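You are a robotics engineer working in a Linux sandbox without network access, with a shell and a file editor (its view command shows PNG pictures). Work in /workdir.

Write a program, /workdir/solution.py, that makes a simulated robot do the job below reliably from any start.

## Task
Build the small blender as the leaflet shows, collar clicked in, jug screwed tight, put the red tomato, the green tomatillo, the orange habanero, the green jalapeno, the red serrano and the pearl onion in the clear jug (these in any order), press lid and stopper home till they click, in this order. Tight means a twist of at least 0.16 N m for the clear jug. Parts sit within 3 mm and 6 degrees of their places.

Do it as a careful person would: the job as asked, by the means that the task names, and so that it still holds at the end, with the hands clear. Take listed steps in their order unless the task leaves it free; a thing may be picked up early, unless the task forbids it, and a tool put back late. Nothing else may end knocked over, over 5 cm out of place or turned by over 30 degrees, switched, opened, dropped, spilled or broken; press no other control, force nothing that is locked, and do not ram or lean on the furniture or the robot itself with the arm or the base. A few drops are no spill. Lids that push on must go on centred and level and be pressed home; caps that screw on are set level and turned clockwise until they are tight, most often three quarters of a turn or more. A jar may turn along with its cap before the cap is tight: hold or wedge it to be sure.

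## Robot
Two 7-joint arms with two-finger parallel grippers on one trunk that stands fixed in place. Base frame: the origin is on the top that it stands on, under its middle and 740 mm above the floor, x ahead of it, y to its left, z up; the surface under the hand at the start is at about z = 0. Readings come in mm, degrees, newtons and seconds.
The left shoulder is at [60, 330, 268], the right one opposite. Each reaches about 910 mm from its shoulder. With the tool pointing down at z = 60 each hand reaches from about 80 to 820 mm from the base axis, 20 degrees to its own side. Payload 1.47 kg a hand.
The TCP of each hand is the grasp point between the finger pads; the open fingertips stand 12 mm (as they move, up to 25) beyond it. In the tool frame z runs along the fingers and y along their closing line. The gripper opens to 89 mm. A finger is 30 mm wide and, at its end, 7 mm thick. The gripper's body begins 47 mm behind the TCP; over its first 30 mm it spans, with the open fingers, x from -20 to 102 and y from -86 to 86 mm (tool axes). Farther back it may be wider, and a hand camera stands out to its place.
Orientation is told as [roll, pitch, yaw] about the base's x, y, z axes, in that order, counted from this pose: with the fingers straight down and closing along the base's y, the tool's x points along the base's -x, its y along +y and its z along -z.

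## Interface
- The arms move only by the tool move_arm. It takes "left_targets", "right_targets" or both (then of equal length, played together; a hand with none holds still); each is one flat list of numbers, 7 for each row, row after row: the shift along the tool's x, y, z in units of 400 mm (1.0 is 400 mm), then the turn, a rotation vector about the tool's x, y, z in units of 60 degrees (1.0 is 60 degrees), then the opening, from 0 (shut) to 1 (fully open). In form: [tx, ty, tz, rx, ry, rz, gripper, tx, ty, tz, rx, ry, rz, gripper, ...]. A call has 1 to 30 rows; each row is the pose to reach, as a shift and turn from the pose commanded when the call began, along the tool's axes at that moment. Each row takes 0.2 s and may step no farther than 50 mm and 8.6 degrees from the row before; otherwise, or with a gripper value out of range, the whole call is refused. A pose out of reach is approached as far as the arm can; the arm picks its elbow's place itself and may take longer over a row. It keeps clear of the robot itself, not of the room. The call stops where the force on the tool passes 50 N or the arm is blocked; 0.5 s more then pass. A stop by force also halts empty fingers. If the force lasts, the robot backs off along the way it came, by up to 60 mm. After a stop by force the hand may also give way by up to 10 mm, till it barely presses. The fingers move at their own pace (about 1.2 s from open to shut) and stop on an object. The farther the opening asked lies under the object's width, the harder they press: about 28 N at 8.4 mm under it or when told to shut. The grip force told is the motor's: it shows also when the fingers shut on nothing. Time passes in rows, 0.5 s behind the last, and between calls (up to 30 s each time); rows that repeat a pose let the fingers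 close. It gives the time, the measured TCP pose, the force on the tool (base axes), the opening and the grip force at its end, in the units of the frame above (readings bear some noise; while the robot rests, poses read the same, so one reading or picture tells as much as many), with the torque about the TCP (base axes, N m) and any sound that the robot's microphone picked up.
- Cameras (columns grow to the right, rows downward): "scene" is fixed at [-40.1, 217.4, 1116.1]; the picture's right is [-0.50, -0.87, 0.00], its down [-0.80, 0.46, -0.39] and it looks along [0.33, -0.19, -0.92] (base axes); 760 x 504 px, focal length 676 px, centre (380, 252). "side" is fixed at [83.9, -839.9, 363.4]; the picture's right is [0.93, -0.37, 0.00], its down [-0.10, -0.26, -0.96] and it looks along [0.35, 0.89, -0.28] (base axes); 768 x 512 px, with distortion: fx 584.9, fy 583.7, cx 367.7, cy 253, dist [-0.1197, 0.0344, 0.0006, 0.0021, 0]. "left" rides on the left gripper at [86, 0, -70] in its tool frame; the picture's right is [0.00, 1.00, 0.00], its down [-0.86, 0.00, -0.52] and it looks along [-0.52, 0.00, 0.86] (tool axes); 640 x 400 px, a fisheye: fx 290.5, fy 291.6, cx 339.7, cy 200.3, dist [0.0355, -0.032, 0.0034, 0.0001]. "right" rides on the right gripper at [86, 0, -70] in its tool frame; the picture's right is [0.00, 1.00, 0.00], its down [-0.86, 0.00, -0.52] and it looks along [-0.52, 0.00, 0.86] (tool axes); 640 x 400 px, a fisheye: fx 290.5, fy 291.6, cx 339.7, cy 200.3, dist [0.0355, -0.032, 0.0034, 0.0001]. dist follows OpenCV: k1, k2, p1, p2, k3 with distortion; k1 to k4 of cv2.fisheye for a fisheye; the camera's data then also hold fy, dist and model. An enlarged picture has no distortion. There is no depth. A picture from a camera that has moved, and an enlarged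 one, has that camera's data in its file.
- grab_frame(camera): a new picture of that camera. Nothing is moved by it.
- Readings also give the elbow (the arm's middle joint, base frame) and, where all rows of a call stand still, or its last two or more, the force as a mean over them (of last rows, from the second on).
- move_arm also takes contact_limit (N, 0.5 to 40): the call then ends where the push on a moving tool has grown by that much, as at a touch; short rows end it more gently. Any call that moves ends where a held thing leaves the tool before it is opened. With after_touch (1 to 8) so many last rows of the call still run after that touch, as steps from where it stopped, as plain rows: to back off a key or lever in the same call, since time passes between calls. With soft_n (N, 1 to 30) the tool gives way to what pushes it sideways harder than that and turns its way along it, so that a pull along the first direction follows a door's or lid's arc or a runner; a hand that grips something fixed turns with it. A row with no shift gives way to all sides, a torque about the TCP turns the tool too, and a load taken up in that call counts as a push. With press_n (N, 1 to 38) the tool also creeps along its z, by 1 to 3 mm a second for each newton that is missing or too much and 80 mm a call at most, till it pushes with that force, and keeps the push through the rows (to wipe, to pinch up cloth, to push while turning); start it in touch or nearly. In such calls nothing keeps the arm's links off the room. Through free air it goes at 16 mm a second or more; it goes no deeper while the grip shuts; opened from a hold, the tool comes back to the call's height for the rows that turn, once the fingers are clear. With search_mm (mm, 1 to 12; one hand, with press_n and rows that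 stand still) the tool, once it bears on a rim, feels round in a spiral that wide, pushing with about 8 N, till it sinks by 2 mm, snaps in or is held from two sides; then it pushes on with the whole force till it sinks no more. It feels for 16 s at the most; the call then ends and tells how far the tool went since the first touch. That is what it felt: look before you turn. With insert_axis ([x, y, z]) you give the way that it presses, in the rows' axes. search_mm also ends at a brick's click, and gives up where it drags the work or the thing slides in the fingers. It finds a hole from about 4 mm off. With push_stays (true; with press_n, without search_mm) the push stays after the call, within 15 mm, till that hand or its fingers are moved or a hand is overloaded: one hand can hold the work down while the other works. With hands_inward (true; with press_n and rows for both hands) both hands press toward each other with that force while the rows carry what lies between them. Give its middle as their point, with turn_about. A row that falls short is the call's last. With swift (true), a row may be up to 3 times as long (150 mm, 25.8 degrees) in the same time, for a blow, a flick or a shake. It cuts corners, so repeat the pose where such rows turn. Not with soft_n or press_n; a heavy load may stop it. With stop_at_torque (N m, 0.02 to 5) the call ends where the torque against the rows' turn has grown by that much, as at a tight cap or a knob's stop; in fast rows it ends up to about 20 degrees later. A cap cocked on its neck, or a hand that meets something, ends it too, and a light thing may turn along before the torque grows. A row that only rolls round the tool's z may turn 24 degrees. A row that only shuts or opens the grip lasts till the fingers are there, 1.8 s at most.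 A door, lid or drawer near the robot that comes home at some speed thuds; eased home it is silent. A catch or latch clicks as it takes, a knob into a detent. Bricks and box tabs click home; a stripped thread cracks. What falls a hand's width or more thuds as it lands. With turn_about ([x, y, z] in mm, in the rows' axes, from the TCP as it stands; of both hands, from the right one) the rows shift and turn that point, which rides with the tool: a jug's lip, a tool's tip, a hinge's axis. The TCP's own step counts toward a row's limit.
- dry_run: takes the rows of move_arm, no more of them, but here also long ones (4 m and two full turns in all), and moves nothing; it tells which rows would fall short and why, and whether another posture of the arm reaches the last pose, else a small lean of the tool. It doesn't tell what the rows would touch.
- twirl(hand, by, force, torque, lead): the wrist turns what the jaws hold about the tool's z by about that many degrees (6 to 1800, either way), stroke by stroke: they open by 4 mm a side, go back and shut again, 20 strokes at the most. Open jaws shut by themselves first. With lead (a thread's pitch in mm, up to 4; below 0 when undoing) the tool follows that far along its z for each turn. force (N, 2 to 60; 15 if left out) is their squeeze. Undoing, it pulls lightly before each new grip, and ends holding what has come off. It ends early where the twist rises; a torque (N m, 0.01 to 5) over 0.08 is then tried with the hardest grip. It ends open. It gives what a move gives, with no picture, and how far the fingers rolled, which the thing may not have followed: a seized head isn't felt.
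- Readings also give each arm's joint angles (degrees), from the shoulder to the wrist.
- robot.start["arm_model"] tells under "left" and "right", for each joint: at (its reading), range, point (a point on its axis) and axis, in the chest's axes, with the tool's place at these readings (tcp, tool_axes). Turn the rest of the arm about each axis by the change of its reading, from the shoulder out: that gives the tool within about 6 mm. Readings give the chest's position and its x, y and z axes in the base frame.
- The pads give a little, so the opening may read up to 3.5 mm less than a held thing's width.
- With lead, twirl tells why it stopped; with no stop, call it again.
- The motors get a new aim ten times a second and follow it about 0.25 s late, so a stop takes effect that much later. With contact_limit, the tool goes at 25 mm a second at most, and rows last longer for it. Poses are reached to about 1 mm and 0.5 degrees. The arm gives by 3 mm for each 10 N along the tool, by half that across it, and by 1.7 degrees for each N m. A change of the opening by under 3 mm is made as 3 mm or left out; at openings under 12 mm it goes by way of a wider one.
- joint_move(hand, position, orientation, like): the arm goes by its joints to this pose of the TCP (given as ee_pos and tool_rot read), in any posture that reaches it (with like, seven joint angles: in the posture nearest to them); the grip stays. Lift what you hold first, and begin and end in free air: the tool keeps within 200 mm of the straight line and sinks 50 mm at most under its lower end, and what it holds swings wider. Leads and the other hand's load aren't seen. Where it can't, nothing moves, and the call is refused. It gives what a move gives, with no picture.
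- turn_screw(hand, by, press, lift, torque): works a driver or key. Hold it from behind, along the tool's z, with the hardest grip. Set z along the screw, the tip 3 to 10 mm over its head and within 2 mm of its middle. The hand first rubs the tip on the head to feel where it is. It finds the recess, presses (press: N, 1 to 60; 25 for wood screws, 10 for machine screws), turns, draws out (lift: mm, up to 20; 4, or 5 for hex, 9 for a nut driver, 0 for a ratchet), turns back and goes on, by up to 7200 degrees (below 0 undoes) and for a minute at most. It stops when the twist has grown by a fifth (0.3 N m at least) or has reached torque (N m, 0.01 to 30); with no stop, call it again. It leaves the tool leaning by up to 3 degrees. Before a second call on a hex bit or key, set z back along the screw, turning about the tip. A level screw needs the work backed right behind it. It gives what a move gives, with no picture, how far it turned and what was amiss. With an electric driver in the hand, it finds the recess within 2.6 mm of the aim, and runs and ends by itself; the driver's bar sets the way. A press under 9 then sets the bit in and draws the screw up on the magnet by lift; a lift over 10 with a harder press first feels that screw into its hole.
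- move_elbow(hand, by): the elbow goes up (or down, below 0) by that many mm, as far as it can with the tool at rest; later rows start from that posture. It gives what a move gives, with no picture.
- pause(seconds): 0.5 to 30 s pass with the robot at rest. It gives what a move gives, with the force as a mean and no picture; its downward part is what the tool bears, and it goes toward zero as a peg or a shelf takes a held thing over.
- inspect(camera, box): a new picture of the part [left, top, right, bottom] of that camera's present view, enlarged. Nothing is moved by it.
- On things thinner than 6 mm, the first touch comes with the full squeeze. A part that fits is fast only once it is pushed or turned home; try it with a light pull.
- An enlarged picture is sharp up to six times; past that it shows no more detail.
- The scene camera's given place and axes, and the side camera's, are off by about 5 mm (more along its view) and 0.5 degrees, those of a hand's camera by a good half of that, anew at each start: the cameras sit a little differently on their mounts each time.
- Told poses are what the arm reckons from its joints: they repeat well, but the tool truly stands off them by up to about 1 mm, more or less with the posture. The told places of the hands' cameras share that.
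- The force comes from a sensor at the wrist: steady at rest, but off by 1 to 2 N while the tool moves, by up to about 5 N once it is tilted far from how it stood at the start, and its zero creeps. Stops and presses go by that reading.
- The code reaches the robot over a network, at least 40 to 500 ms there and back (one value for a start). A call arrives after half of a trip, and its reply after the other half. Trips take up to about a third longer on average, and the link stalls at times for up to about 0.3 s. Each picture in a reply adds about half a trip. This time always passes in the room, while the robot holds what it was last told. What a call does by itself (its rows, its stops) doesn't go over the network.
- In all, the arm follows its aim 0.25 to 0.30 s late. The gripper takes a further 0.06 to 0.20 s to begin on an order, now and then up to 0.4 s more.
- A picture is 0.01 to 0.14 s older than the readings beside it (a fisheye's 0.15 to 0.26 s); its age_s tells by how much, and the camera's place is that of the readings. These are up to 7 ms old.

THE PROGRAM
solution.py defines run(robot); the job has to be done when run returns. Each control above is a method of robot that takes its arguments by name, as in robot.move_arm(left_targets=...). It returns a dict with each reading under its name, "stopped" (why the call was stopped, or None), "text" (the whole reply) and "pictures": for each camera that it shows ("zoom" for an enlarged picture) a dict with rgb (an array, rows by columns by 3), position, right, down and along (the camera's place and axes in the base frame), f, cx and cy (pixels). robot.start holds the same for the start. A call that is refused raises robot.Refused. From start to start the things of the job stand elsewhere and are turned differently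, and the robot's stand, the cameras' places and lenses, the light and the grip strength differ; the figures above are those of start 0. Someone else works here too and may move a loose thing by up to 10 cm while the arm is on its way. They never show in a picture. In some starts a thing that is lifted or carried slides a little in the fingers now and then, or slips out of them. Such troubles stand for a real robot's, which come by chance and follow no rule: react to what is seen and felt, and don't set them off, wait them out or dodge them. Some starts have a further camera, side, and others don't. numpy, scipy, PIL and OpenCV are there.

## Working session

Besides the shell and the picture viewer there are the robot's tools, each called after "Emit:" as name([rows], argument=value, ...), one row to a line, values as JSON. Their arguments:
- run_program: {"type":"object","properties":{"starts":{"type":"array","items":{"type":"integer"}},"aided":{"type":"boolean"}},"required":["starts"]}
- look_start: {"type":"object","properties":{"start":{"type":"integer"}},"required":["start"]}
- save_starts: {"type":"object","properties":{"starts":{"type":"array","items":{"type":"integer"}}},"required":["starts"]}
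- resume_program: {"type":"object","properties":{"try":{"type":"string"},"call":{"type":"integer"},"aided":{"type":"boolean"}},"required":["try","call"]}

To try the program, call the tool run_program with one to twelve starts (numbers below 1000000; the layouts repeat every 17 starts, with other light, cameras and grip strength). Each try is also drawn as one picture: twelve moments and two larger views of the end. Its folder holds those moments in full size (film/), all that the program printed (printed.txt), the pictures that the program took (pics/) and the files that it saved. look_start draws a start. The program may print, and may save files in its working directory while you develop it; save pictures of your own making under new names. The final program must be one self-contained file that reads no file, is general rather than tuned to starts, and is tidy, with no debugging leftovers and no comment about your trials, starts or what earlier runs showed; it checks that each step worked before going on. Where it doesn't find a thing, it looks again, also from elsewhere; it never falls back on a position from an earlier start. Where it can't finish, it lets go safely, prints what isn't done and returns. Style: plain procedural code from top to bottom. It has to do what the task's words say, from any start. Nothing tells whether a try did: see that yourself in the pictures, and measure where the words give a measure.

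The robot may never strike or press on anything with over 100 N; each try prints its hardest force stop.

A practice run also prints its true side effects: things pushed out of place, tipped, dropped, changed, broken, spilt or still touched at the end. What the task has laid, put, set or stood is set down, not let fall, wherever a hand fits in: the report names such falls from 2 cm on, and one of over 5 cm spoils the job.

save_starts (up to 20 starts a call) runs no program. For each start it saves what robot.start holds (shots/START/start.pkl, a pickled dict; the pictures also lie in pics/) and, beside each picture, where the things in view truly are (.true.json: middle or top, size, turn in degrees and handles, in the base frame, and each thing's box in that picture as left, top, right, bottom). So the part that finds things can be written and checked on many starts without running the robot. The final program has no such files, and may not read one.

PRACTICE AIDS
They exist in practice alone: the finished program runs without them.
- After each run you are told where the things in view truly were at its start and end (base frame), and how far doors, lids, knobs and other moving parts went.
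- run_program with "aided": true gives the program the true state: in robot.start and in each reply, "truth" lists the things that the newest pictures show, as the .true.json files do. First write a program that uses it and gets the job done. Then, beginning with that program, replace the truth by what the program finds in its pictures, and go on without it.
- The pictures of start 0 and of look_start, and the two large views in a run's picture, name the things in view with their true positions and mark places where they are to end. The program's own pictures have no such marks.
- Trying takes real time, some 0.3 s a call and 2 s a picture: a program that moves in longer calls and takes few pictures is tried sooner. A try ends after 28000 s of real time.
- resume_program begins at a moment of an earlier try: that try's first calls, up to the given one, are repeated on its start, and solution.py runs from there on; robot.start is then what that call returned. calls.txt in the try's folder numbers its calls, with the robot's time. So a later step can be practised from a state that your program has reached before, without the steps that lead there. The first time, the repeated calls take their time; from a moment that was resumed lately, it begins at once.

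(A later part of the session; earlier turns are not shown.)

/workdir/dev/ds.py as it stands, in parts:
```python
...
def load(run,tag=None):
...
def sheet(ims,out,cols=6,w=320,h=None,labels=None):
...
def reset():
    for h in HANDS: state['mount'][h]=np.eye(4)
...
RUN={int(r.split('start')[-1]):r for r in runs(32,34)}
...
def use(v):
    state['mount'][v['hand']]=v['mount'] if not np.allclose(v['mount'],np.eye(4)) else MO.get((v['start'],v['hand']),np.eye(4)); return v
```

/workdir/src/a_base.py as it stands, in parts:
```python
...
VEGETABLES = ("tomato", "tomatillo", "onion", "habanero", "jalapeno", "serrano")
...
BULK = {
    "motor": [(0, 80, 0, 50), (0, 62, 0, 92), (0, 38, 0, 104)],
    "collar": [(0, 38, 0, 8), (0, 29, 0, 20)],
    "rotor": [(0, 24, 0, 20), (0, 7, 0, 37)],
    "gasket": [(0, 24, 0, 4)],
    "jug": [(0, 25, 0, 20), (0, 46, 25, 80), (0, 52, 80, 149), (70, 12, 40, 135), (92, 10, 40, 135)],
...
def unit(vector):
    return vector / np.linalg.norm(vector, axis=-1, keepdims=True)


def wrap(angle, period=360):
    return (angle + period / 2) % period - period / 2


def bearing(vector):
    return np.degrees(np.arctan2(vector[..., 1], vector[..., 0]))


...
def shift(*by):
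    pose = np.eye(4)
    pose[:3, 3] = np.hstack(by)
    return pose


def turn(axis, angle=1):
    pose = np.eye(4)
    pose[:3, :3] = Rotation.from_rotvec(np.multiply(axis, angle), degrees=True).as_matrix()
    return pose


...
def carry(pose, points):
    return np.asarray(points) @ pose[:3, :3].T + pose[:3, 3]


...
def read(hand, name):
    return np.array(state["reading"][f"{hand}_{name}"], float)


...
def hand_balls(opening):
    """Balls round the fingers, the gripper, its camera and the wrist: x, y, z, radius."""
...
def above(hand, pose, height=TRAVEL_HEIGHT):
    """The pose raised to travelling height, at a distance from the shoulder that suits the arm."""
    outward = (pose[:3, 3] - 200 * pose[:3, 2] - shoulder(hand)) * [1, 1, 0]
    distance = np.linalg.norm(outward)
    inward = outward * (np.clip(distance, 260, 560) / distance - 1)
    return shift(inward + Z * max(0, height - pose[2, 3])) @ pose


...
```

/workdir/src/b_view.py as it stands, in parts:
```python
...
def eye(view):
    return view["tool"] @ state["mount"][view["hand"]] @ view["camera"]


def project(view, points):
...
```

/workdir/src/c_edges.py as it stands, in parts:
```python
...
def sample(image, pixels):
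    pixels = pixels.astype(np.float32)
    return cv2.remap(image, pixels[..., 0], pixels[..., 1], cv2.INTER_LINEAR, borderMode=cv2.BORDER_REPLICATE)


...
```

View /workdir/my/m1.png

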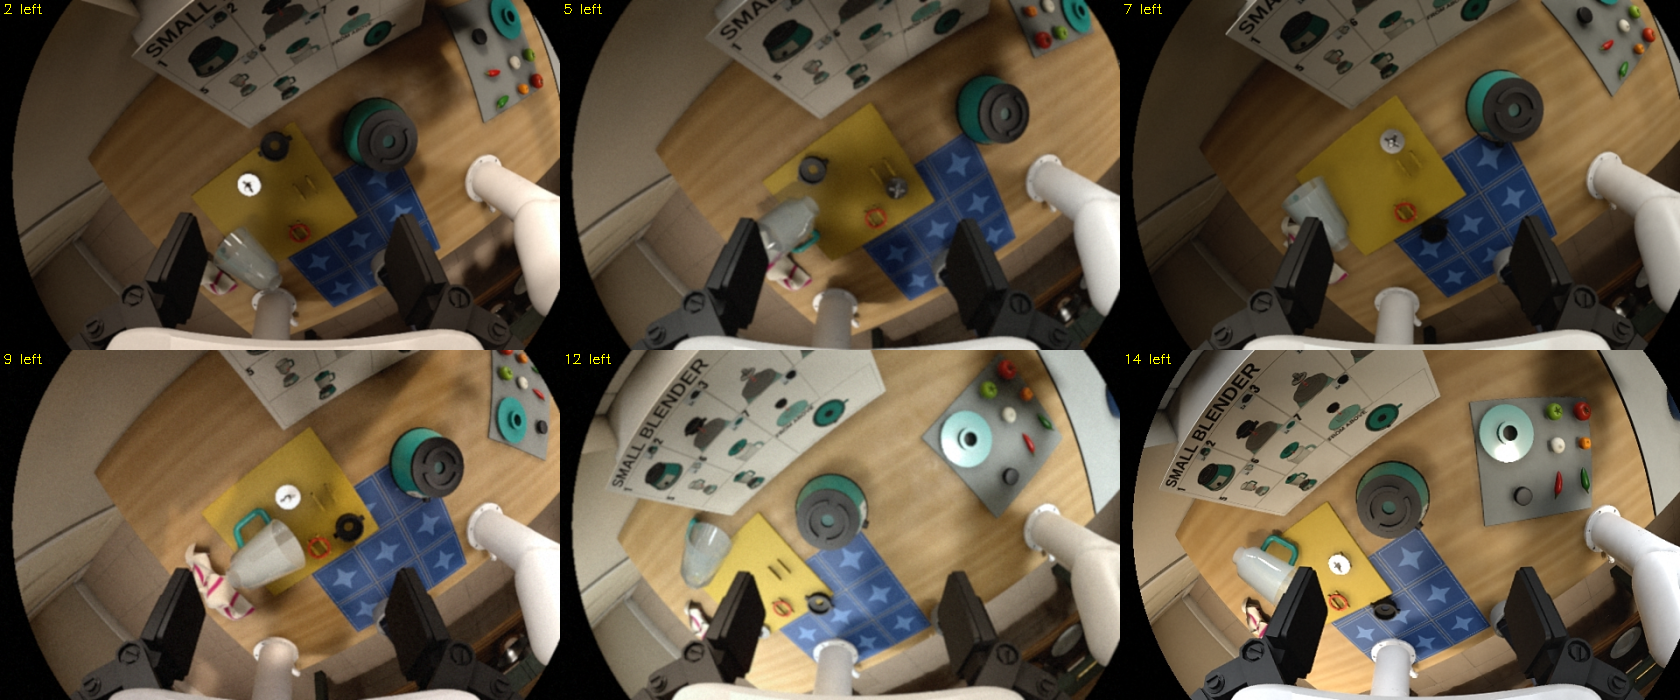

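```bash
cd /workdir && cat > src/d_spot.py <<'E'


# ---------------------------------------------------------------- spotting things by colour and outline

def oval(length, width=None, count=20):
    """An outline, counter-clockwise; with a negative length it runs the other way, as round a hole."""
    angles = np.linspace(0, 2 * np.pi, count, endpoint=False)
    return np.stack([length * np.cos(angles), abs(width or length) * np.sin(angles)], 1)


def polygon(corners, count):
    corners = np.array([*corners, corners[0]], float)
    marks = np.hstack([0, np.cumsum(np.linalg.norm(np.diff(corners, axis=0), axis=1))])
    return np.transpose([np.interp(np.linspace(0, marks[-1], count, endpoint=False), marks, c) for c in corners.T])


# Middle and half width of the hue, and the least saturation.
HUES = {"red": (6, 17, 0.45), "orange": (28, 9, 0.6), "lime": (72, 17, 0.35), "green": (104, 19, 0.25),
        "teal": (163, 25, 0.08)}

# Colour, heights of the outline, its slack, the turns to try, and the outlines seen from above.
LOOKS = {
    "motor": ("dark", (86,), 7, [0], [oval(56, count=30), oval(-12, count=8)]),
    "collar": ("dark", (10, 26), 4.5, [0], [oval(29, count=24), oval(-10, count=8)]),
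    "rotor": ("grey", (21,), 4.5, [0], [oval(24)]),
    "gasket": ("red", (17,), 2.7, [0], [oval(24), oval(-18.7)]),
    "jug": ("grey", (52,), 8, range(0, 360, 10),
            [polygon([(-75, -25), (-62, -25), (-42, -44), (75, -54), (75, 54), (-42, 44), (-62, 25), (-75, 25)], 44)]),
    "lid": ("teal", (20,), 7, [0], [oval(57, count=30), oval(-14, count=6)]),
    "stopper": ("dark", (14, 30), 4.5, [0], [oval(19)]),
    "tomato": ("red", (26,), 6, [0], [oval(21), oval(6, count=4)[:0]]),
    "tomatillo": ("lime", (24,), 6, [0], [oval(18.5)]),
    "onion": ("white", (24,), 5, [0], [oval(17)]),
    "habanero": ("orange", (23,), 5, [0], [oval(14.5)]),
    "jalapeno": ("green", (18,), 4.5, range(0, 180, 10), [oval(23, 10)]),
    "serrano": ("red", (16,), 4.5, range(0, 180, 10), [oval(23, 8)]),
    "leaflet": ("grey", (0,), 12, (-6, -3, 0, 3, 6), [polygon([(40, 215), (0, 215), (0, -215), (40, -215)], 60)[:32]]),
}


def ramp(value, start, end):
    return np.clip((value - start) / (end - start), 0, 1)


def shades(rgb, colour):
    """For each pixel, a level that is higher on a thing of this colour than beside it, and how well the colour fits."""
    high, low = rgb.max(-1), rgb.min(-1)
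    saturation = (high - low) / (high + 12)
    if colour in HUES:
        hue, spread, least = HUES[colour]
        off = abs(wrap(cv2.cvtColor(rgb, cv2.COLOR_RGB2HSV)[..., 0] - hue))
        level = ramp(off, spread + 3, spread - 3) * ramp(saturation, least - 0.05, least + 0.1)
        return 1.5 * level, np.ones_like(level)
    level = {"dark": -np.log(high + 8) / 0.3, "white": np.log(low + 8) / 0.25, "grey": -saturation / 0.2}[colour]
    return level, ramp(saturation, 0.45, 0.3)


def unblocked(view):
    """A mask of the picture without its border and without the hand that took it."""
    if "unblocked" not in view:
        mask = np.zeros(view["rgb"].shape[:2], np.float32)
        mask[2:-2, 2:-2] = view["rgb"][2:-2, 2:-2].max(-1) > 2
        balls = hand_balls(view["width"])[:-4]
        centres = carry(view["tool"], balls[:, :3])
        edges = project(view, centres[:, None] + (balls[:, 3:, None] + 2) * oval(1) @ eye(view)[:3, :2].T)
        for edge in np.clip(edges, -9000, 9000).astype(np.int32):
            cv2.fillPoly(mask, [edge], 0)
        view["unblocked"] = mask
    return view["unblocked"]


def flattened(view, colour, ground, heights, cell):
    """A view laid onto level planes: for each its shades, and one weight for how well it sees each cell."""
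    rays = np.dstack([ground, np.full(ground.shape[:2], heights[-1])]) - eye(view)[:3, 3]
    distance = np.linalg.norm(rays, axis=-1)
    rgb = cv2.GaussianBlur(view["rgb"].astype(np.float32), (0, 0), max(0.5, 0.3 * cell * view["f"] / distance.min()))
    layers = []
    for height in heights:
        pixels = project(view, np.dstack([ground, np.full(distance.shape, height)]))
        layers.append(shades(sample(rgb, pixels), colour))
    weight = sample(unblocked(view), pixels) * (rays[..., 2] / distance) ** 6 * (rays @ eye(view)[:3, 2] > 0.5 * distance)
    return np.array(layers), weight.astype(np.float32)


def spot(name, views, middle, reach):
    """Where a thing may lie within reach of a point: scores from 0 to 1 and level poses, best first."""
    colour, heights, slack, turns, outlines = LOOKS[name]
    outlines = [line for line in outlines if len(line)]
    points = np.vstack(outlines)
    outward = np.vstack([unit(np.gradient(line, axis=0)[:, ::-1] * [1, -1]) for line in outlines])
    cell = slack / 1.5
    rim = int(np.linalg.norm(points, axis=1).max() / cell) + 3
    nx, ny = (np.ones(2) * reach / cell).astype(int)
    ground = middle[:2] + cell * np.moveaxis(np.mgrid[-nx - rim:nx + rim + 1, -ny - rim:ny + rim + 1], 0, -1)

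    def window(layer, offset):
        x, y = rim + np.round(offset / cell).astype(int)
        return layer[..., x:x + 2 * nx + 1, y:y + 2 * ny + 1]

    votes, weights = np.zeros((2, len(turns), 2 * nx + 1, 2 * ny + 1), np.float32)
    for view in views:
        layers, weight = flattened(view, colour, ground, heights, cell)
        for i, angle in enumerate(turns):
            spin = turn(Z, angle)[:2, :2].T
            for inner, outer in zip((points - slack * outward) @ spin, (points + slack * outward) @ spin):
                step = np.clip(window(layers[:, 0], inner) - window(layers[:, 0], outer), 0, 1)
                seen = np.minimum(window(weight, inner), window(weight, outer))
                votes[i] += seen * (step * window(layers[:, 1], inner)).max(0)
                weights[i] += seen
    scores = votes / np.maximum(weights, 0.2 * len(points))
    best = ndimage.gaussian_filter(scores.max(0), 0.7)
    peaks = np.argwhere((best == ndimage.maximum_filter(best, int(30 / cell))) & (best > 0.2))
    found = [(scores[:, x, y].max(), shift(ground[x + rim, y + rim], heights[0]) @ turn(Z, turns[scores[:, x, y].argmax()]))
             for x, y in peaks]
    return sorted(found, key=lambda item: -item[0])[:6]
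E
cat > dev/t11.py <<'E'
exec(open('/workdir/dev/ds.py').read())
import time
from multiprocessing import Pool
names=sys.argv[1].split(',') if len(sys.argv)>1 else list(LOOKS)
def tpos(n,T,v):
    if n=='jug': return carry(T[n],[0,0,75])[:2]
    if n=='leaflet':
        return np.array(v[n]['centre'][:2])-[96,0]
    return T[n][:2,3]
def one(s):
    reset(); V=load(RUN[s],'survey'); T=V[-1]['true']; raw=V[-1]['raw']; out={}
    for n in names:
        t=time.time(); f=spot(n,V,np.array([360,-80.]),np.array([290,760])); p=tpos(n,T,raw)
        good=[(sc,np.linalg.norm(P[:2,3]-p)) for sc,P in f if np.linalg.norm(P[:2,3]-p)<25]
        bad=[(sc,P) for sc,P in f if np.linalg.norm(P[:2,3]-p)>=25]
        who=''
        if bad:
            d={k:np.linalg.norm(tpos(k,T,raw)-bad[0][1][:2,3]) for k in LOOKS}; k=min(d,key=d.get); who=k[:4] if d[k]<60 else '%d,%d'%tuple(bad[0][1][:2,3])
        out[n]=(good[0] if good else (0,0),bad[0][0] if bad else 0,who,time.time()-t)
    return out
R=Pool(2).map(one,range(17))
for n in names:
    print(f"{n:9s} t={np.mean([r[n][3] for r in R]):.1f} true min {min(r[n][0][0] for r in R):.2f} med {np.median([r[n][0][0] for r in R]):.2f} err max {max(r[n][0][1] for r in R):.0f} | false max {max(r[n][1] for r in R):.2f} med {np.median([r[n][1] for r in R]):.2f} |",
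      ' '.join(f"{s}:{R[s][n][0][0]:.2f}/{R[s][n][1]:.2f}{R[s][n][2]}" for s in sorted(range(17),key=lambda s:R[s][n][0][0]-R[s][n][1])[:4]))
E
OMP_NUM_THREADS=1 OPENBLAS_NUM_THREADS=1 python3 dev/t11.py
```

```text
motor     t=0.1 true min 0.64 med 0.82 err max 8 | false max 0.61 med 0.42 | 14:0.77/0.61262,-752 15:0.76/0.59257,-663 2:0.69/0.49635,-70 10:0.64/0.42616,-178
collar    t=0.2 true min 0.79 med 0.90 err max 14 | false max 0.73 med 0.66 | 8:0.82/0.71stop 13:0.79/0.65stop 5:0.92/0.73stop 12:0.88/0.69stop
rotor     t=0.1 true min 0.00 med 0.96 err max 6 | false max 0.91 med 0.76 | 6:0.00/0.84coll 15:0.00/0.53coll 8:0.53/0.91coll 4:0.96/0.80coll
gasket    t=0.4 true min 0.62 med 0.79 err max 6 | false max 0.43 med 0.30 | 3:0.74/0.43toma 9:0.62/0.30toma 11:0.68/0.34toma 15:0.62/0.25toma
jug       t=0.5 true min 0.72 med 0.82 err max 19 | false max 0.67 med 0.58 | 11:0.72/0.60109,-53 2:0.77/0.64jug 4:0.75/0.6077,314 0:0.79/0.5972,-32
lid       t=0.1 true min 0.60 med 0.81 err max 8 | false max 0.52 med 0.44 | 0:0.63/0.49moto 4:0.72/0.52moto 12:0.65/0.40moto 15:0.60/0.34jug
stopper   t=0.2 true min 0.83 med 0.98 err max 17 | false max 0.95 med 0.77 | 15:0.83/0.92coll 4:0.99/0.95357,568 0:0.93/0.89coll 14:0.98/0.92coll
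tomato    t=0.1 true min 0.71 med 0.88 err max 8 | false max 0.56 med 0.46 | 15:0.73/0.52gask 13:0.71/0.46gask 11:0.82/0.55gask 2:0.86/0.56gask
tomatillo t=0.1 true min 0.81 med 0.97 err max 8 | false max 0.00 med 0.00 | 15:0.81/0.00 0:0.88/0.00 6:0.90/0.00 5:0.93/0.00
onion     t=0.1 true min 0.82 med 0.97 err max 9 | false max 0.84 med 0.76 | 12:0.94/0.84396,583 0:0.88/0.75416,600 10:0.93/0.79366,430 14:0.98/0.83400,586
habanero  t=0.1 true min 0.00 med 0.93 err max 7 | false max 0.62 med 0.48 | 11:0.00/0.51gask 3:0.59/0.62toma 15:0.68/0.40gask 2:0.90/0.62gask
jalapeno  t=0.4 true min 0.00 med 0.89 err max 8 | false max 0.35 med 0.00 | 3:0.00/0.35606,-254 15:0.62/0.32384,337 14:0.87/0.3587,-812 12:0.87/0.3484,-812
serrano   t=0.4 true min 0.73 med 0.92 err max 9 | false max 0.73 med 0.62 | 15:0.73/0.57gask 0:0.78/0.62gask 3:0.90/0.73toma 10:0.87/0.69toma
leaflet   t=0.1 true min 0.85 med 0.93 err max 11 | false max 0.83 med 0.73 | 15:0.91/0.83520,344 4:0.93/0.81536,216 12:0.93/0.80528,200 2:0.94/0.80toma
```

```bash
cd /workdir && cat > /tmp/a.py <<'E'
exec(open('/workdir/dev/ds.py').read())
ims=[];lab=[]
for s,n in ((6,'rotor'),(15,'rotor'),(8,'rotor'),(11,'habanero'),(3,'habanero'),(15,'habanero'),(3,'jalapeno'),(15,'jalapeno')):
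    V=load(RUN[s],'survey'); T=V[-1]['true']
    for v in (V[:2] if n=='rotor' else V[2:]):
        p=project(v,T[n][:3,3]+[0,0,15]); im=cv2.getRectSubPix(v['rgb'],(70,70),tuple(map(float,p))); ims.append(cv2.resize(im,(210,210),interpolation=cv2.INTER_CUBIC)); 
        c=im[33:38,33:38].mean((0,1)); h=cv2.cvtColor(c[None,None].astype(np.float32),cv2.COLOR_RGB2HSV)[0,0]
        lab.append(f"{s} {n[:4]} {h[0]:.0f} {h[1]:.2f} {h[2]:.0f}")
sheet(ims,'m1.png',8,210,210,lab)
E
python3 /tmp/a.py
```

```text
(no output)
```

View /workdir/my/m1.png

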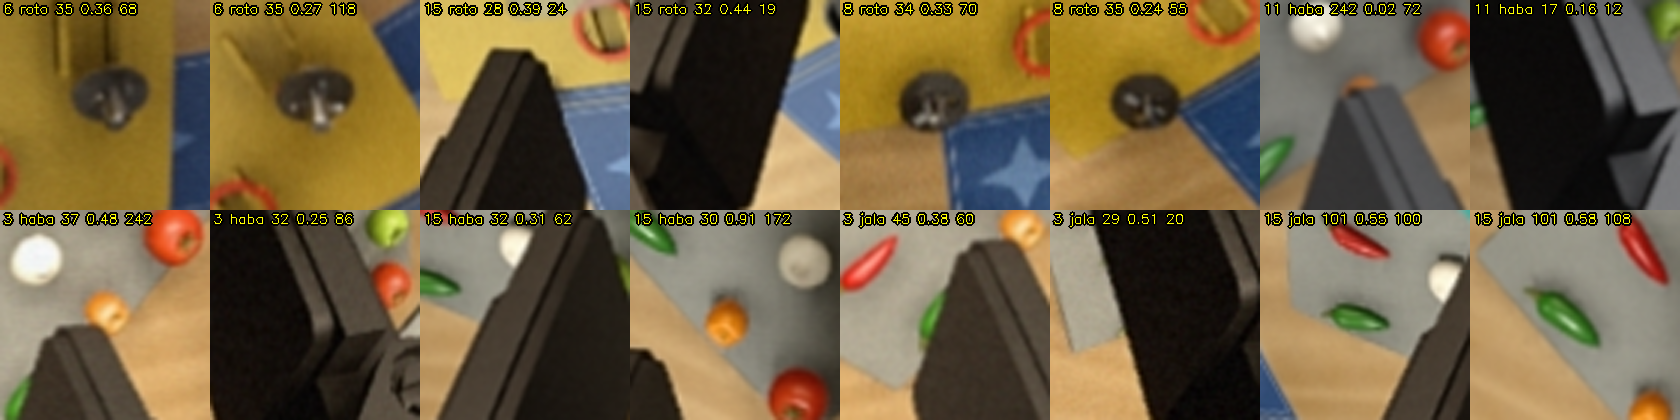

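```bash
cd /workdir && python3 - <<'E'
import re
s=open('src/d_spot.py').read()
a=s.index('# Colour, heights of'); b=s.index('def ramp')
s=s[:a]+'''# Colour, heights of the outline, its slack, how deep the colour reaches in from it,
# the turns to try, and the outlines seen from above.
LOOKS = {
    "motor": ("dark", (86,), 7, 14, [0], [oval(56, count=30), oval(-12, count=8)]),
    "collar": ("dark", (10, 26), 4.5, 11, [0], [oval(29, count=24), oval(-10, count=8)]),
    "rotor": ("grey", (21,), 5, 20, [0], [oval(23)]),
    "gasket": ("red", (17,), 2.7, 2.7, [0], [oval(24), oval(-18.7)]),
    "jug": ("grey", (52,), 8, 22, range(0, 360, 10),
            [polygon([(-75, -25), (-62, -25), (-42, -44), (75, -54), (75, 54), (-42, 44), (-62, 25), (-75, 25)], 44)]),
    "lid": ("teal", (20,), 7, 14, [0], [oval(57, count=30), oval(-14, count=6)]),
    "stopper": ("dark", (14, 30), 4.5, 15, [0], [oval(19)]),
    "tomato": ("red", (26,), 6, 10, [0], [oval(21)]),
    "tomatillo": ("lime", (24,), 6, 10, [0], [oval(18.5)]),
    "onion": ("white", (24,), 5, 10, [0], [oval(17)]),
    "habanero": ("orange", (23,), 5, 8, [0], [oval(14.5)]),
    "jalapeno": ("green", (18,), 4.5, 8, range(0, 180, 10), [oval(23, 10)]),
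    "serrano": ("red", (16,), 4.5, 7, range(0, 180, 10), [oval(23, 8)]),
    "leaflet": ("grey", (0,), 12, 24, (-6, -3, 0, 3, 6), [polygon([(40, 215), (0, 215), (0, -215), (40, -215)], 60)[:32]]),
}


'''+s[b:]
s=s.replace('''    colour, heights, slack, turns, outlines = LOOKS[name]
    outlines = [line for line in outlines if len(line)]
''','''    colour, heights, slack, depth, turns, outlines = LOOKS[name]
''')
s=s.replace("rim = int(np.linalg.norm(points, axis=1).max() / cell) + 3","rim = int(np.linalg.norm(points, axis=1).max() / cell) + 6")
a=s.index("            spin = turn(Z, angle)[:2, :2].T"); b=s.index("                weights[i] += seen")
s=s[:a]+'''            probes = points[:, None] + outward[:, None] * np.array([-slack, -depth, slack, 2.3 * slack])[:, None]
            for probe in probes @ turn(Z, angle)[:2, :2].T:
                inner, core, outer, far = (window(layers[:, 0], offset) for offset in probe)
                step = np.clip(np.minimum(inner, core) - np.maximum(outer, far), 0, 1)
                seen = np.minimum(window(weight, probe[0]), window(weight, probe[3]))
                votes[i] += seen * (step * window(layers[:, 1], probe[0])).max(0)
'''+s[b:]
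s=s.replace("ramp(saturation, 0.45, 0.3)","ramp(saturation, 0.55, 0.38)")
open('src/d_spot.py','w').write(s)
E
export OMP_NUM_THREADS=1 OPENBLAS_NUM_THREADS=1; python3 dev/t11.py
cat > dev/t12.py <<'E'
exec(open('/workdir/dev/ds.py').read())
import time
from multiprocessing import Pool
def tpos(n,T):
    return carry(T[n],[0,0,75])[:2] if n=='jug' else T[n][:2,3]
def one(s):
    out=[]
    for v in load(RUN[s],'look'):
        use(v); T=v['true']; n0=v['tag'].split()[1]; mid=np.r_[tpos(n0,T)+[15,-10],0]
        for n in BULK:
            f=spot(n,[v],mid,120); p=tpos(n,T); uv=project(v,np.r_[p,20])
            for sc,P in f:
                d={k:np.linalg.norm(tpos(k,T)-P[:2,3]) for k in BULK}; k=min(d,key=d.get)
                if d[n]>=25: out.append((n,False,sc,s,k[:4] if d[k]<60 else '?',0))
            if n==n0 or (n in VEGETABLES and np.all(abs(p-mid[:2])<100) and np.all((uv>70)&(uv<[570,400]))):
                g=[(sc,P) for sc,P in f if np.linalg.norm(P[:2,3]-p)<25]
                ye=0
                if g and n in('jalapeno','serrano'): ye=wrap(bearing(g[0][1][:,0])-bearing(T[n][:,0]),180)
                if g and n=='jug': ye=wrap(bearing(g[0][1][:,0])-bearing(T[n][:,2]))
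                out.append((n,True,g[0][0] if g else 0,s,np.linalg.norm(g[0][1][:2,3]-p) if g else 0,ye))
    return out
R=sum(Pool(2).map(one,range(17)),[])
for n in BULK:
    g=sorted([r for r in R if r[0]==n and r[1]],key=lambda r:r[2]); b=sorted([r for r in R if r[0]==n and not r[1]],key=lambda r:-r[2])
    print(f"{n:9s} n={len(g)} med {np.median([r[2] for r in g]):.2f} err {np.median([r[4] for r in g]):.1f}/{max(r[4] for r in g):.1f} yaw {max(abs(r[5]) for r in g):.0f} low",' '.join(f"{r[3]}:{r[2]:.2f}" for r in g[:4]),'| false',' '.join(f"{r[3]}:{r[2]:.2f}{r[4]}" for r in b[:5]))
E
python3 dev/t12.py
```

```text
motor     t=0.1 true min 0.44 med 0.74 err max 8 | false max 0.60 med 0.39 | 2:0.44/0.40635,-84 15:0.68/0.60262,-663 5:0.56/0.45640,-131 14:0.69/0.51262,-752
collar    t=0.2 true min 0.78 med 0.88 err max 11 | false max 0.70 med 0.60 | 14:0.81/0.70258,-782 15:0.78/0.66255,-683 12:0.84/0.69255,-782 5:0.89/0.66stop
rotor     t=0.1 true min 0.00 med 0.94 err max 7 | false max 0.65 med 0.61 | 15:0.00/0.50220,-693 6:0.71/0.60toma 8:0.73/0.57toma 12:0.88/0.63390,586
gasket    t=0.5 true min 0.62 med 0.79 err max 6 | false max 0.43 med 0.30 | 3:0.74/0.43toma 9:0.62/0.30toma 11:0.68/0.34toma 15:0.62/0.25toma
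jug       t=0.7 true min 0.72 med 0.83 err max 19 | false max 0.64 med 0.53 | 2:0.76/0.64jug 4:0.72/0.5777,314 11:0.72/0.54184,42 0:0.78/0.57jug
lid       t=0.1 true min 0.56 med 0.78 err max 8 | false max 0.50 med 0.41 | 0:0.60/0.48moto 4:0.69/0.50moto 12:0.60/0.37moto 15:0.56/0.32moto
stopper   t=0.2 true min 0.00 med 0.87 err max 18 | false max 0.98 med 0.78 | 14:0.00/0.80228,-752 12:0.74/0.96363,568 15:0.62/0.82coll 4:0.88/0.98357,565
tomato    t=0.1 true min 0.73 med 0.87 err max 8 | false max 0.46 med 0.35 | 13:0.73/0.42serr 3:0.81/0.46serr 15:0.73/0.35serr 11:0.83/0.41gask
tomatillo t=0.1 true min 0.81 med 0.97 err max 8 | false max 0.00 med 0.00 | 15:0.81/0.00 0:0.88/0.00 6:0.90/0.00 5:0.94/0.00
onion     t=0.1 true min 0.79 med 0.96 err max 9 | false max 0.77 med 0.71 | 12:0.88/0.77393,583 0:0.88/0.70440,390 15:0.79/0.61396,680 6:0.89/0.70180,-86
habanero  t=0.1 true min 0.00 med 0.93 err max 7 | false max 0.60 med 0.33 | 11:0.00/0.34gask 3:0.46/0.60toma 15:0.68/0.30toma 0:0.80/0.38gask
jalapeno  t=0.5 true min 0.00 med 0.88 err max 8 | false max 0.33 med 0.00 | 3:0.00/0.33606,-254 15:0.62/0.22450,193 14:0.87/0.3387,-812 12:0.86/0.2884,-812
serrano   t=0.5 true min 0.68 med 0.90 err max 8 | false max 0.72 med 0.57 | 3:0.84/0.70toma 15:0.68/0.50gask 10:0.82/0.62toma 4:0.93/0.72273,592
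leaflet   t=0.1 true min 0.81 med 0.90 err max 11 | false max 0.81 med 0.69 | 15:0.81/0.81520,360 12:0.85/0.76528,208 4:0.90/0.79536,240 0:0.92/0.79520,240
motor     n=17 med 0.67 err 3.7/5.4 yaw 0 low 16:0.50 2:0.53 5:0.54 10:0.54 | false 10:0.81stop 16:0.74coll 4:0.72toma 4:0.69toma 10:0.68?
collar    n=17 med 0.94 err 2.0/6.1 yaw 0 low 14:0.66 12:0.73 16:0.76 5:0.81 | false 10:1.00stop 9:0.94stop 4:0.84toma 10:0.80? 7:0.78?
rotor     n=17 med 1.00 err 1.7/5.0 yaw 0 low 15:0.87 8:0.89 12:0.91 6:0.93 | false 9:1.00? 16:1.00? 2:0.94? 1:0.91? 2:0.90?
gasket    n=17 med 1.00 err 1.2/4.0 yaw 0 low 12:0.96 15:0.97 5:0.98 0:0.98 | false 4:0.60toma 3:0.57? 6:0.48serr 15:0.43toma 5:0.43toma
jug       n=17 med 0.90 err 6.1/11.4 yaw 6 low 10:0.72 5:0.76 14:0.79 1:0.85 | false 15:1.00jug 16:1.00? 11:1.00? 14:0.91jug 3:0.91?
lid       n=17 med 0.94 err 1.2/5.4 yaw 0 low 14:0.73 15:0.75 0:0.80 12:0.82 | false 7:0.45moto 4:0.44moto 0:0.43moto 16:0.43lid 9:0.43moto
stopper   n=17 med 0.89 err 3.6/12.2 yaw 0 low 10:0.74 5:0.75 2:0.75 14:0.78 | false 2:1.00lid 16:1.00serr 2:0.99? 1:0.98lid 16:0.98lid
tomato    n=14 med 0.95 err 2.2/5.1 yaw 0 low 3:0.52 3:0.68 0:0.82 7:0.86 | false 6:0.83serr 11:0.59gask 15:0.57serr 3:0.55gask 2:0.50serr
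tomatillo n=19 med 1.00 err 2.2/3.0 yaw 0 low 3:0.73 3:0.79 6:0.95 10:0.96 | false 8:0.42moto
onion     n=21 med 0.99 err 1.7/4.2 yaw 0 low 2:0.94 11:0.95 0:0.96 0:0.96 | false 9:1.00? 14:0.99? 0:0.98lid 4:0.93moto 10:0.92?
habanero  n=19 med 0.91 err 1.7/4.2 yaw 0 low 3:0.00 13:0.00 7:0.31 11:0.49 | false 9:0.57coll 9:0.50? 6:0.46? 12:0.45toma 8:0.44coll
jalapeno  n=15 med 0.96 err 2.0/4.1 yaw 11 low 4:0.83 1:0.90 9:0.90 10:0.92 | false 8:0.80moto 15:0.56moto 15:0.56? 14:0.52? 2:0.41?
serrano   n=22 med 0.95 err 2.0/3.6 yaw 11 low 3:0.66 11:0.82 13:0.89 13:0.90 | false 4:1.00toma 14:1.00toma 14:1.00toma 4:0.98toma 3:0.94?
```

```bash
cd /workdir && python3 - <<'E'
s=open('src/d_spot.py').read()
a=s.index('# Middle and half'); b=s.index('# Colour, heights of')
s=s[:a]+'''# Middle and half width of the hue, and the saturation that makes it plain.
HUES = {"red": (5, 16, 0.35), "orange": (31, 12, 0.22), "lime": (70, 18, 0.3), "green": (104, 19, 0.25),
        "teal": (163, 25, 0.15)}

'''+s[b:]
a=s.index('        hue, spread, least'); b=s.index('    level = {"dark"')
s=s[:a]+'''        hue, spread, plain = HUES[colour]
        fits = ramp(abs(wrap(cv2.cvtColor(rgb, cv2.COLOR_RGB2HSV)[..., 0] - hue)), spread + 3, spread - 3)
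        return fits * saturation / plain, fits
'''+s[b:]
a=s.index('def flattened'); 
s=s[:a]+'''def flattened(view, colour, ground, heights, cell):
    """A view laid onto level planes: their shades, which cells it shows, and how steeply it looks at them."""
    rays = np.dstack([ground, np.full(ground.shape[:2], heights[-1])]) - eye(view)[:3, 3]
    distance = np.linalg.norm(rays, axis=-1)
    rgb = cv2.GaussianBlur(view["rgb"].astype(np.float32), (0, 0), max(0.5, 0.3 * cell * view["f"] / distance.min()))
    layers = []
    for height in heights:
        pixels = project(view, np.dstack([ground, np.full(distance.shape, height)]))
        layers.append(shades(sample(rgb, pixels), colour))
    shown = sample(unblocked(view), pixels) * (rays @ eye(view)[:3, 2] > 0.5 * distance)
    return np.array(layers), shown, abs(rays[..., 2]) / distance


def spot(name, views, middle, reach):
    """Where a thing may lie within reach of a point: scores from 0 to 1 and level poses, best first."""
    colour, heights, slack, depth, turns, outlines = LOOKS[name]
    points = np.vstack(outlines)
    outward = np.vstack([unit(np.gradient(line, axis=0)[:, ::-1] * [1, -1]) for line in outlines])
    probes = points[:, None] + outward[:, None] * np.array([-slack, -depth, slack, 2.3 * slack])[:, None]
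    cell = slack / 1.5
    rim = int(np.linalg.norm(probes, axis=-1).max() / cell) + 2
    nx, ny = (np.ones(2) * reach / cell).astype(int)
    ground = middle[:2] + cell * np.moveaxis(np.mgrid[-nx - rim:nx + rim + 1, -ny - rim:ny + rim + 1], 0, -1)

    def window(layer, offset):
        x, y = rim + np.round(offset / cell).astype(int)
        return layer[..., x:x + 2 * nx + 1, y:y + 2 * ny + 1]

    total, weights = np.zeros((2, len(turns), 2 * nx + 1, 2 * ny + 1), np.float32)
    for view in views:
        layers, shown, steepness = flattened(view, colour, ground, heights, cell)
        for i, angle in enumerate(turns):
            votes, cover = 0, 0
            for probe in probes @ turn(Z, angle)[:2, :2].T:
                inner, core, outer, far = (window(layers[:, 0], offset) for offset in probe)
                step = np.clip(np.minimum(inner, core) - np.maximum(outer, far), 0, 1)
                seen = window(shown, probe[0]) * window(shown, probe[2]) / len(probes)
                votes, cover = votes + seen * (step * window(layers[:, 1], probe[0])).max(0), cover + seen
            weight = (cover * window(steepness, np.zeros(2))) ** 6
            total[i] += weight * votes
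            weights[i] += weight
    scores = total / np.maximum(weights, 0.1)
    best = ndimage.gaussian_filter(scores.max(0), 0.7)
    peaks = np.argwhere((best == ndimage.maximum_filter(best, int(30 / cell))) & (best > 0.2))
    found = [(scores[:, x, y].max(), shift(ground[x + rim, y + rim], heights[0]) @ turn(Z, turns[scores[:, x, y].argmax()]))
             for x, y in peaks]
    return sorted(found, key=lambda item: -item[0])[:6]
'''
open('src/d_spot.py','w').write(s)
E
export OMP_NUM_THREADS=1 OPENBLAS_NUM_THREADS=1; python3 dev/t11.py; python3 dev/t12.py
```

```text
motor     t=0.1 true min 0.50 med 0.75 err max 8 | false max 0.52 med 0.39 | 2:0.50/0.41onio 10:0.56/0.39616,-182 14:0.70/0.51262,-752 5:0.60/0.38640,-136
collar    t=0.2 true min 0.77 med 0.89 err max 11 | false max 0.69 med 0.56 | 14:0.77/0.69258,-782 15:0.81/0.64255,-683 12:0.86/0.67255,-782 5:0.90/0.66stop
rotor     t=0.1 true min 0.00 med 0.94 err max 7 | false max 0.68 med 0.61 | 15:0.00/0.50253,680 12:0.73/0.67290,643 6:0.69/0.60toma 8:0.71/0.58toma
gasket    t=0.3 true min 0.42 med 0.72 err max 6 | false max 0.49 med 0.43 | 12:0.42/0.35toma 9:0.65/0.48toma 7:0.70/0.48toma 3:0.69/0.46toma
jug       t=0.7 true min 0.67 med 0.80 err max 19 | false max 0.58 med 0.52 | 2:0.67/0.54lid 5:0.69/0.48344,304 11:0.73/0.53lid 6:0.83/0.58jug
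lid       t=0.1 true min 0.42 med 0.77 err max 16 | false max 0.51 med 0.41 | 16:0.42/0.49moto 4:0.76/0.51moto 15:0.59/0.30moto 12:0.65/0.33moto
stopper   t=0.2 true min 0.00 med 0.86 err max 21 | false max 0.99 med 0.80 | 15:0.00/0.86357,667 14:0.00/0.85225,-752 9:0.00/0.77648,-377 12:0.74/0.95366,568
tomato    t=0.1 true min 0.74 med 0.89 err max 13 | false max 0.69 med 0.49 | 13:0.78/0.6996,-796 11:0.89/0.64serr 3:0.82/0.56serr 1:0.83/0.56serr
tomatillo t=0.1 true min 0.89 med 0.97 err max 8 | false max 0.25 med 0.00 | 15:0.89/0.25344,472 8:0.98/0.24328,-108 0:0.93/0.00 16:0.95/0.00
onion     t=0.1 true min 0.80 med 0.97 err max 9 | false max 0.83 med 0.71 | 15:0.80/0.83396,680 12:0.88/0.75393,583 8:0.98/0.82136,-16 0:0.87/0.70416,600
habanero  t=0.1 true min 0.00 med 0.98 err max 8 | false max 0.74 med 0.61 | 11:0.00/0.63coll 4:0.85/0.68363,543 3:0.74/0.52coll 9:1.00/0.74jug
jalapeno  t=0.5 true min 0.26 med 0.92 err max 9 | false max 0.71 med 0.32 | 3:0.26/0.35606,-254 14:0.90/0.7187,-812 15:0.63/0.35450,193 4:0.95/0.6587,-818
serrano   t=0.5 true min 0.79 med 0.93 err max 8 | false max 0.88 med 0.68 | 3:0.81/0.78toma 4:0.92/0.88276,586 11:0.85/0.76toma 10:0.88/0.74toma
leaflet   t=0.1 true min 0.82 med 0.86 err max 19 | false max 0.76 med 0.64 | 16:0.84/0.76520,-136 15:0.82/0.73520,352 1:0.82/0.66528,-40 12:0.83/0.65528,192
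motor     n=17 med 0.69 err 3.7/5.4 yaw 0 low 16:0.56 2:0.58 5:0.60 10:0.61 | false 16:0.72coll 15:0.52moto 15:0.50haba 15:0.50stop 15:0.50stop
collar    n=17 med 0.95 err 2.0/6.3 yaw 0 low 14:0.68 12:0.75 16:0.76 5:0.83 | false 15:0.75stop 14:0.74stop 11:0.73stop 15:0.71toma 5:0.69stop
rotor     n=17 med 1.00 err 1.7/5.0 yaw 0 low 15:0.88 8:0.89 12:0.92 6:0.92 | false 10:0.73haba 2:0.70haba 15:0.69toma 11:0.69haba 0:0.67haba
gasket    n=17 med 1.00 err 1.2/4.0 yaw 0 low 14:0.97 0:0.97 12:0.97 15:0.98 | false 9:0.53toma 14:0.51toma 13:0.50toma 2:0.49toma 11:0.49toma
jug       n=17 med 0.90 err 6.1/24.5 yaw 8 low 10:0.62 5:0.70 14:0.79 1:0.81 | false 10:0.65jug 11:0.60jug 1:0.60moto 15:0.59stop 4:0.59moto
lid       n=17 med 1.00 err 1.2/5.4 yaw 0 low 14:0.70 15:0.75 12:0.82 4:0.84 | false 7:0.42moto 6:0.41moto 4:0.39moto 1:0.39moto 3:0.39moto
stopper   n=17 med 0.89 err 2.0/12.2 yaw 0 low 10:0.72 5:0.73 14:0.77 2:0.79 | false 12:0.90coll 8:0.89lid 7:0.88lid 6:0.87coll 1:0.85coll
tomato    n=14 med 0.93 err 2.2/5.1 yaw 0 low 3:0.72 3:0.78 0:0.80 7:0.81 | false 15:0.55serr 13:0.54serr 2:0.53serr 1:0.53serr 6:0.51serr
tomatillo n=19 med 1.00 err 2.2/5.0 yaw 0 low 3:0.93 3:0.97 10:1.00 0:1.00 | false 3:0.30? 3:0.30? 3:0.29? 12:0.29? 8:0.28moto
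onion     n=21 med 0.99 err 1.7/4.2 yaw 0 low 2:0.94 11:0.95 0:0.96 0:0.96 | false 0:0.98lid 4:0.92moto 3:0.86jug 7:0.86? 9:0.85?
habanero  n=19 med 1.00 err 1.7/9.2 yaw 0 low 13:0.58 3:0.66 7:0.74 11:0.98 | false 2:0.83coll 12:0.77jug 12:0.75? 9:0.73? 11:0.73?
jalapeno  n=15 med 0.98 err 2.0/4.1 yaw 14 low 4:0.91 10:0.94 0:0.94 0:0.94 | false 15:0.78? 10:0.67? 14:0.64? 2:0.56? 14:0.56?
serrano   n=22 med 1.00 err 2.0/3.2 yaw 9 low 3:0.85 0:0.95 2:0.97 1:0.97 | false 3:0.83toma 15:0.78toma 2:0.77toma 1:0.76toma 12:0.76toma
```

```bash
cd /workdir && cat > /tmp/a.py <<'E'
exec(open('/workdir/dev/ds.py').read())
ims=[];lab=[]
for s,n in ((9,'stopper'),(14,'stopper'),(15,'stopper'),(12,'stopper'),(16,'lid'),(15,'lid'),(2,'motor'),(10,'motor')):
    V=load(RUN[s],'survey'); T=V[-1]['true']
    for v in (V[2:] if n!='motor' else V[1::2]):
        w=70 if n=='stopper' else 130
        p=project(v,T[n][:3,3]+[0,0,15 if n!='motor' else 80]); im=cv2.getRectSubPix(v['rgb'],(w,w),tuple(map(float,p))); ims.append(cv2.resize(im,(210,210),interpolation=cv2.INTER_CUBIC)); 
        f=spot(n,[v],T[n][:3,3],20)
        lab.append(f"{s} {n[:4]} {f[0][0] if f else 0:.2f}")
sheet(ims,'m1.png',8,210,210,lab)
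E
python3 /tmp/a.py
```

```text
(no output)
```

View /workdir/my/m1.png

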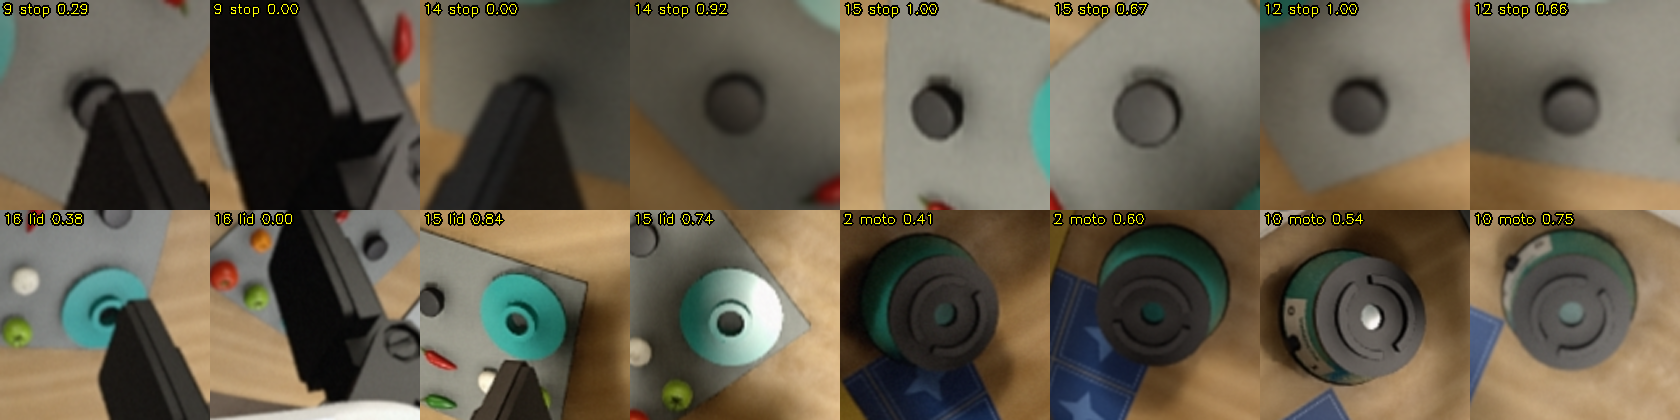

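```bash
cd /workdir && sed -i 's/"motor": ("dark", (86,)/"motor": ("grey", (90,)/' src/d_spot.py && cat > /tmp/a.py <<'E'
exec(open('/workdir/dev/ds.py').read())
ims=[]
for s in (14,15):
    V=load(RUN[s],'survey'); T=V[-1]['true']
    print([round(float((spot('stopper',[v],T['stopper'][:3,3],20) or [[0]])[0][0]),2) for v in V], [(round(float(a),2),P[:2,3]) for a,P in spot('stopper',V,np.array([360,-80.]),np.array([290,760]))],T['stopper'][:3,3])
    for v in V[1:3]:
        im=v['rgb'].copy(); m=unblocked(v); im[...,2]=np.where(m>0,im[...,2],200); cv2.circle(im,tuple(project(v,T['stopper'][:3,3]).astype(int).tolist()),14,(255,0,0),1); ims.append(im)
sheet(ims,'m1.png',2,640,400)
E
python3 /tmp/a.py; python3 dev/t11.py motor
```

```text
[0.91, 0.71, 0.0, 0.92] [(0.85, array([ 225., -752.])), (0.82, array([360., 571.])), (0.79, array([198., 256.])), (0.77, array([ 267., -788.])), (0.72, array([ 396., -203.])), (0.65, array([426., 577.]))] [ 273. -163.    8.]
[0.79, 0.7, 1.0, 0.67] [(0.86, array([357., 667.])), (0.82, array([243., 364.])), (0.78, array([ 237., -656.])), (0.78, array([ 264., -710.])), (0.76, array([ 252., -665.])), (0.68, array([423., 670.]))] [374. -59.   8.]
motor     t=0.1 true min 0.54 med 0.78 err max 8 | false max 0.55 med 0.45 | 14:0.54/0.47jug 13:0.62/0.50jug 4:0.76/0.55jug 10:0.64/0.39jug
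```

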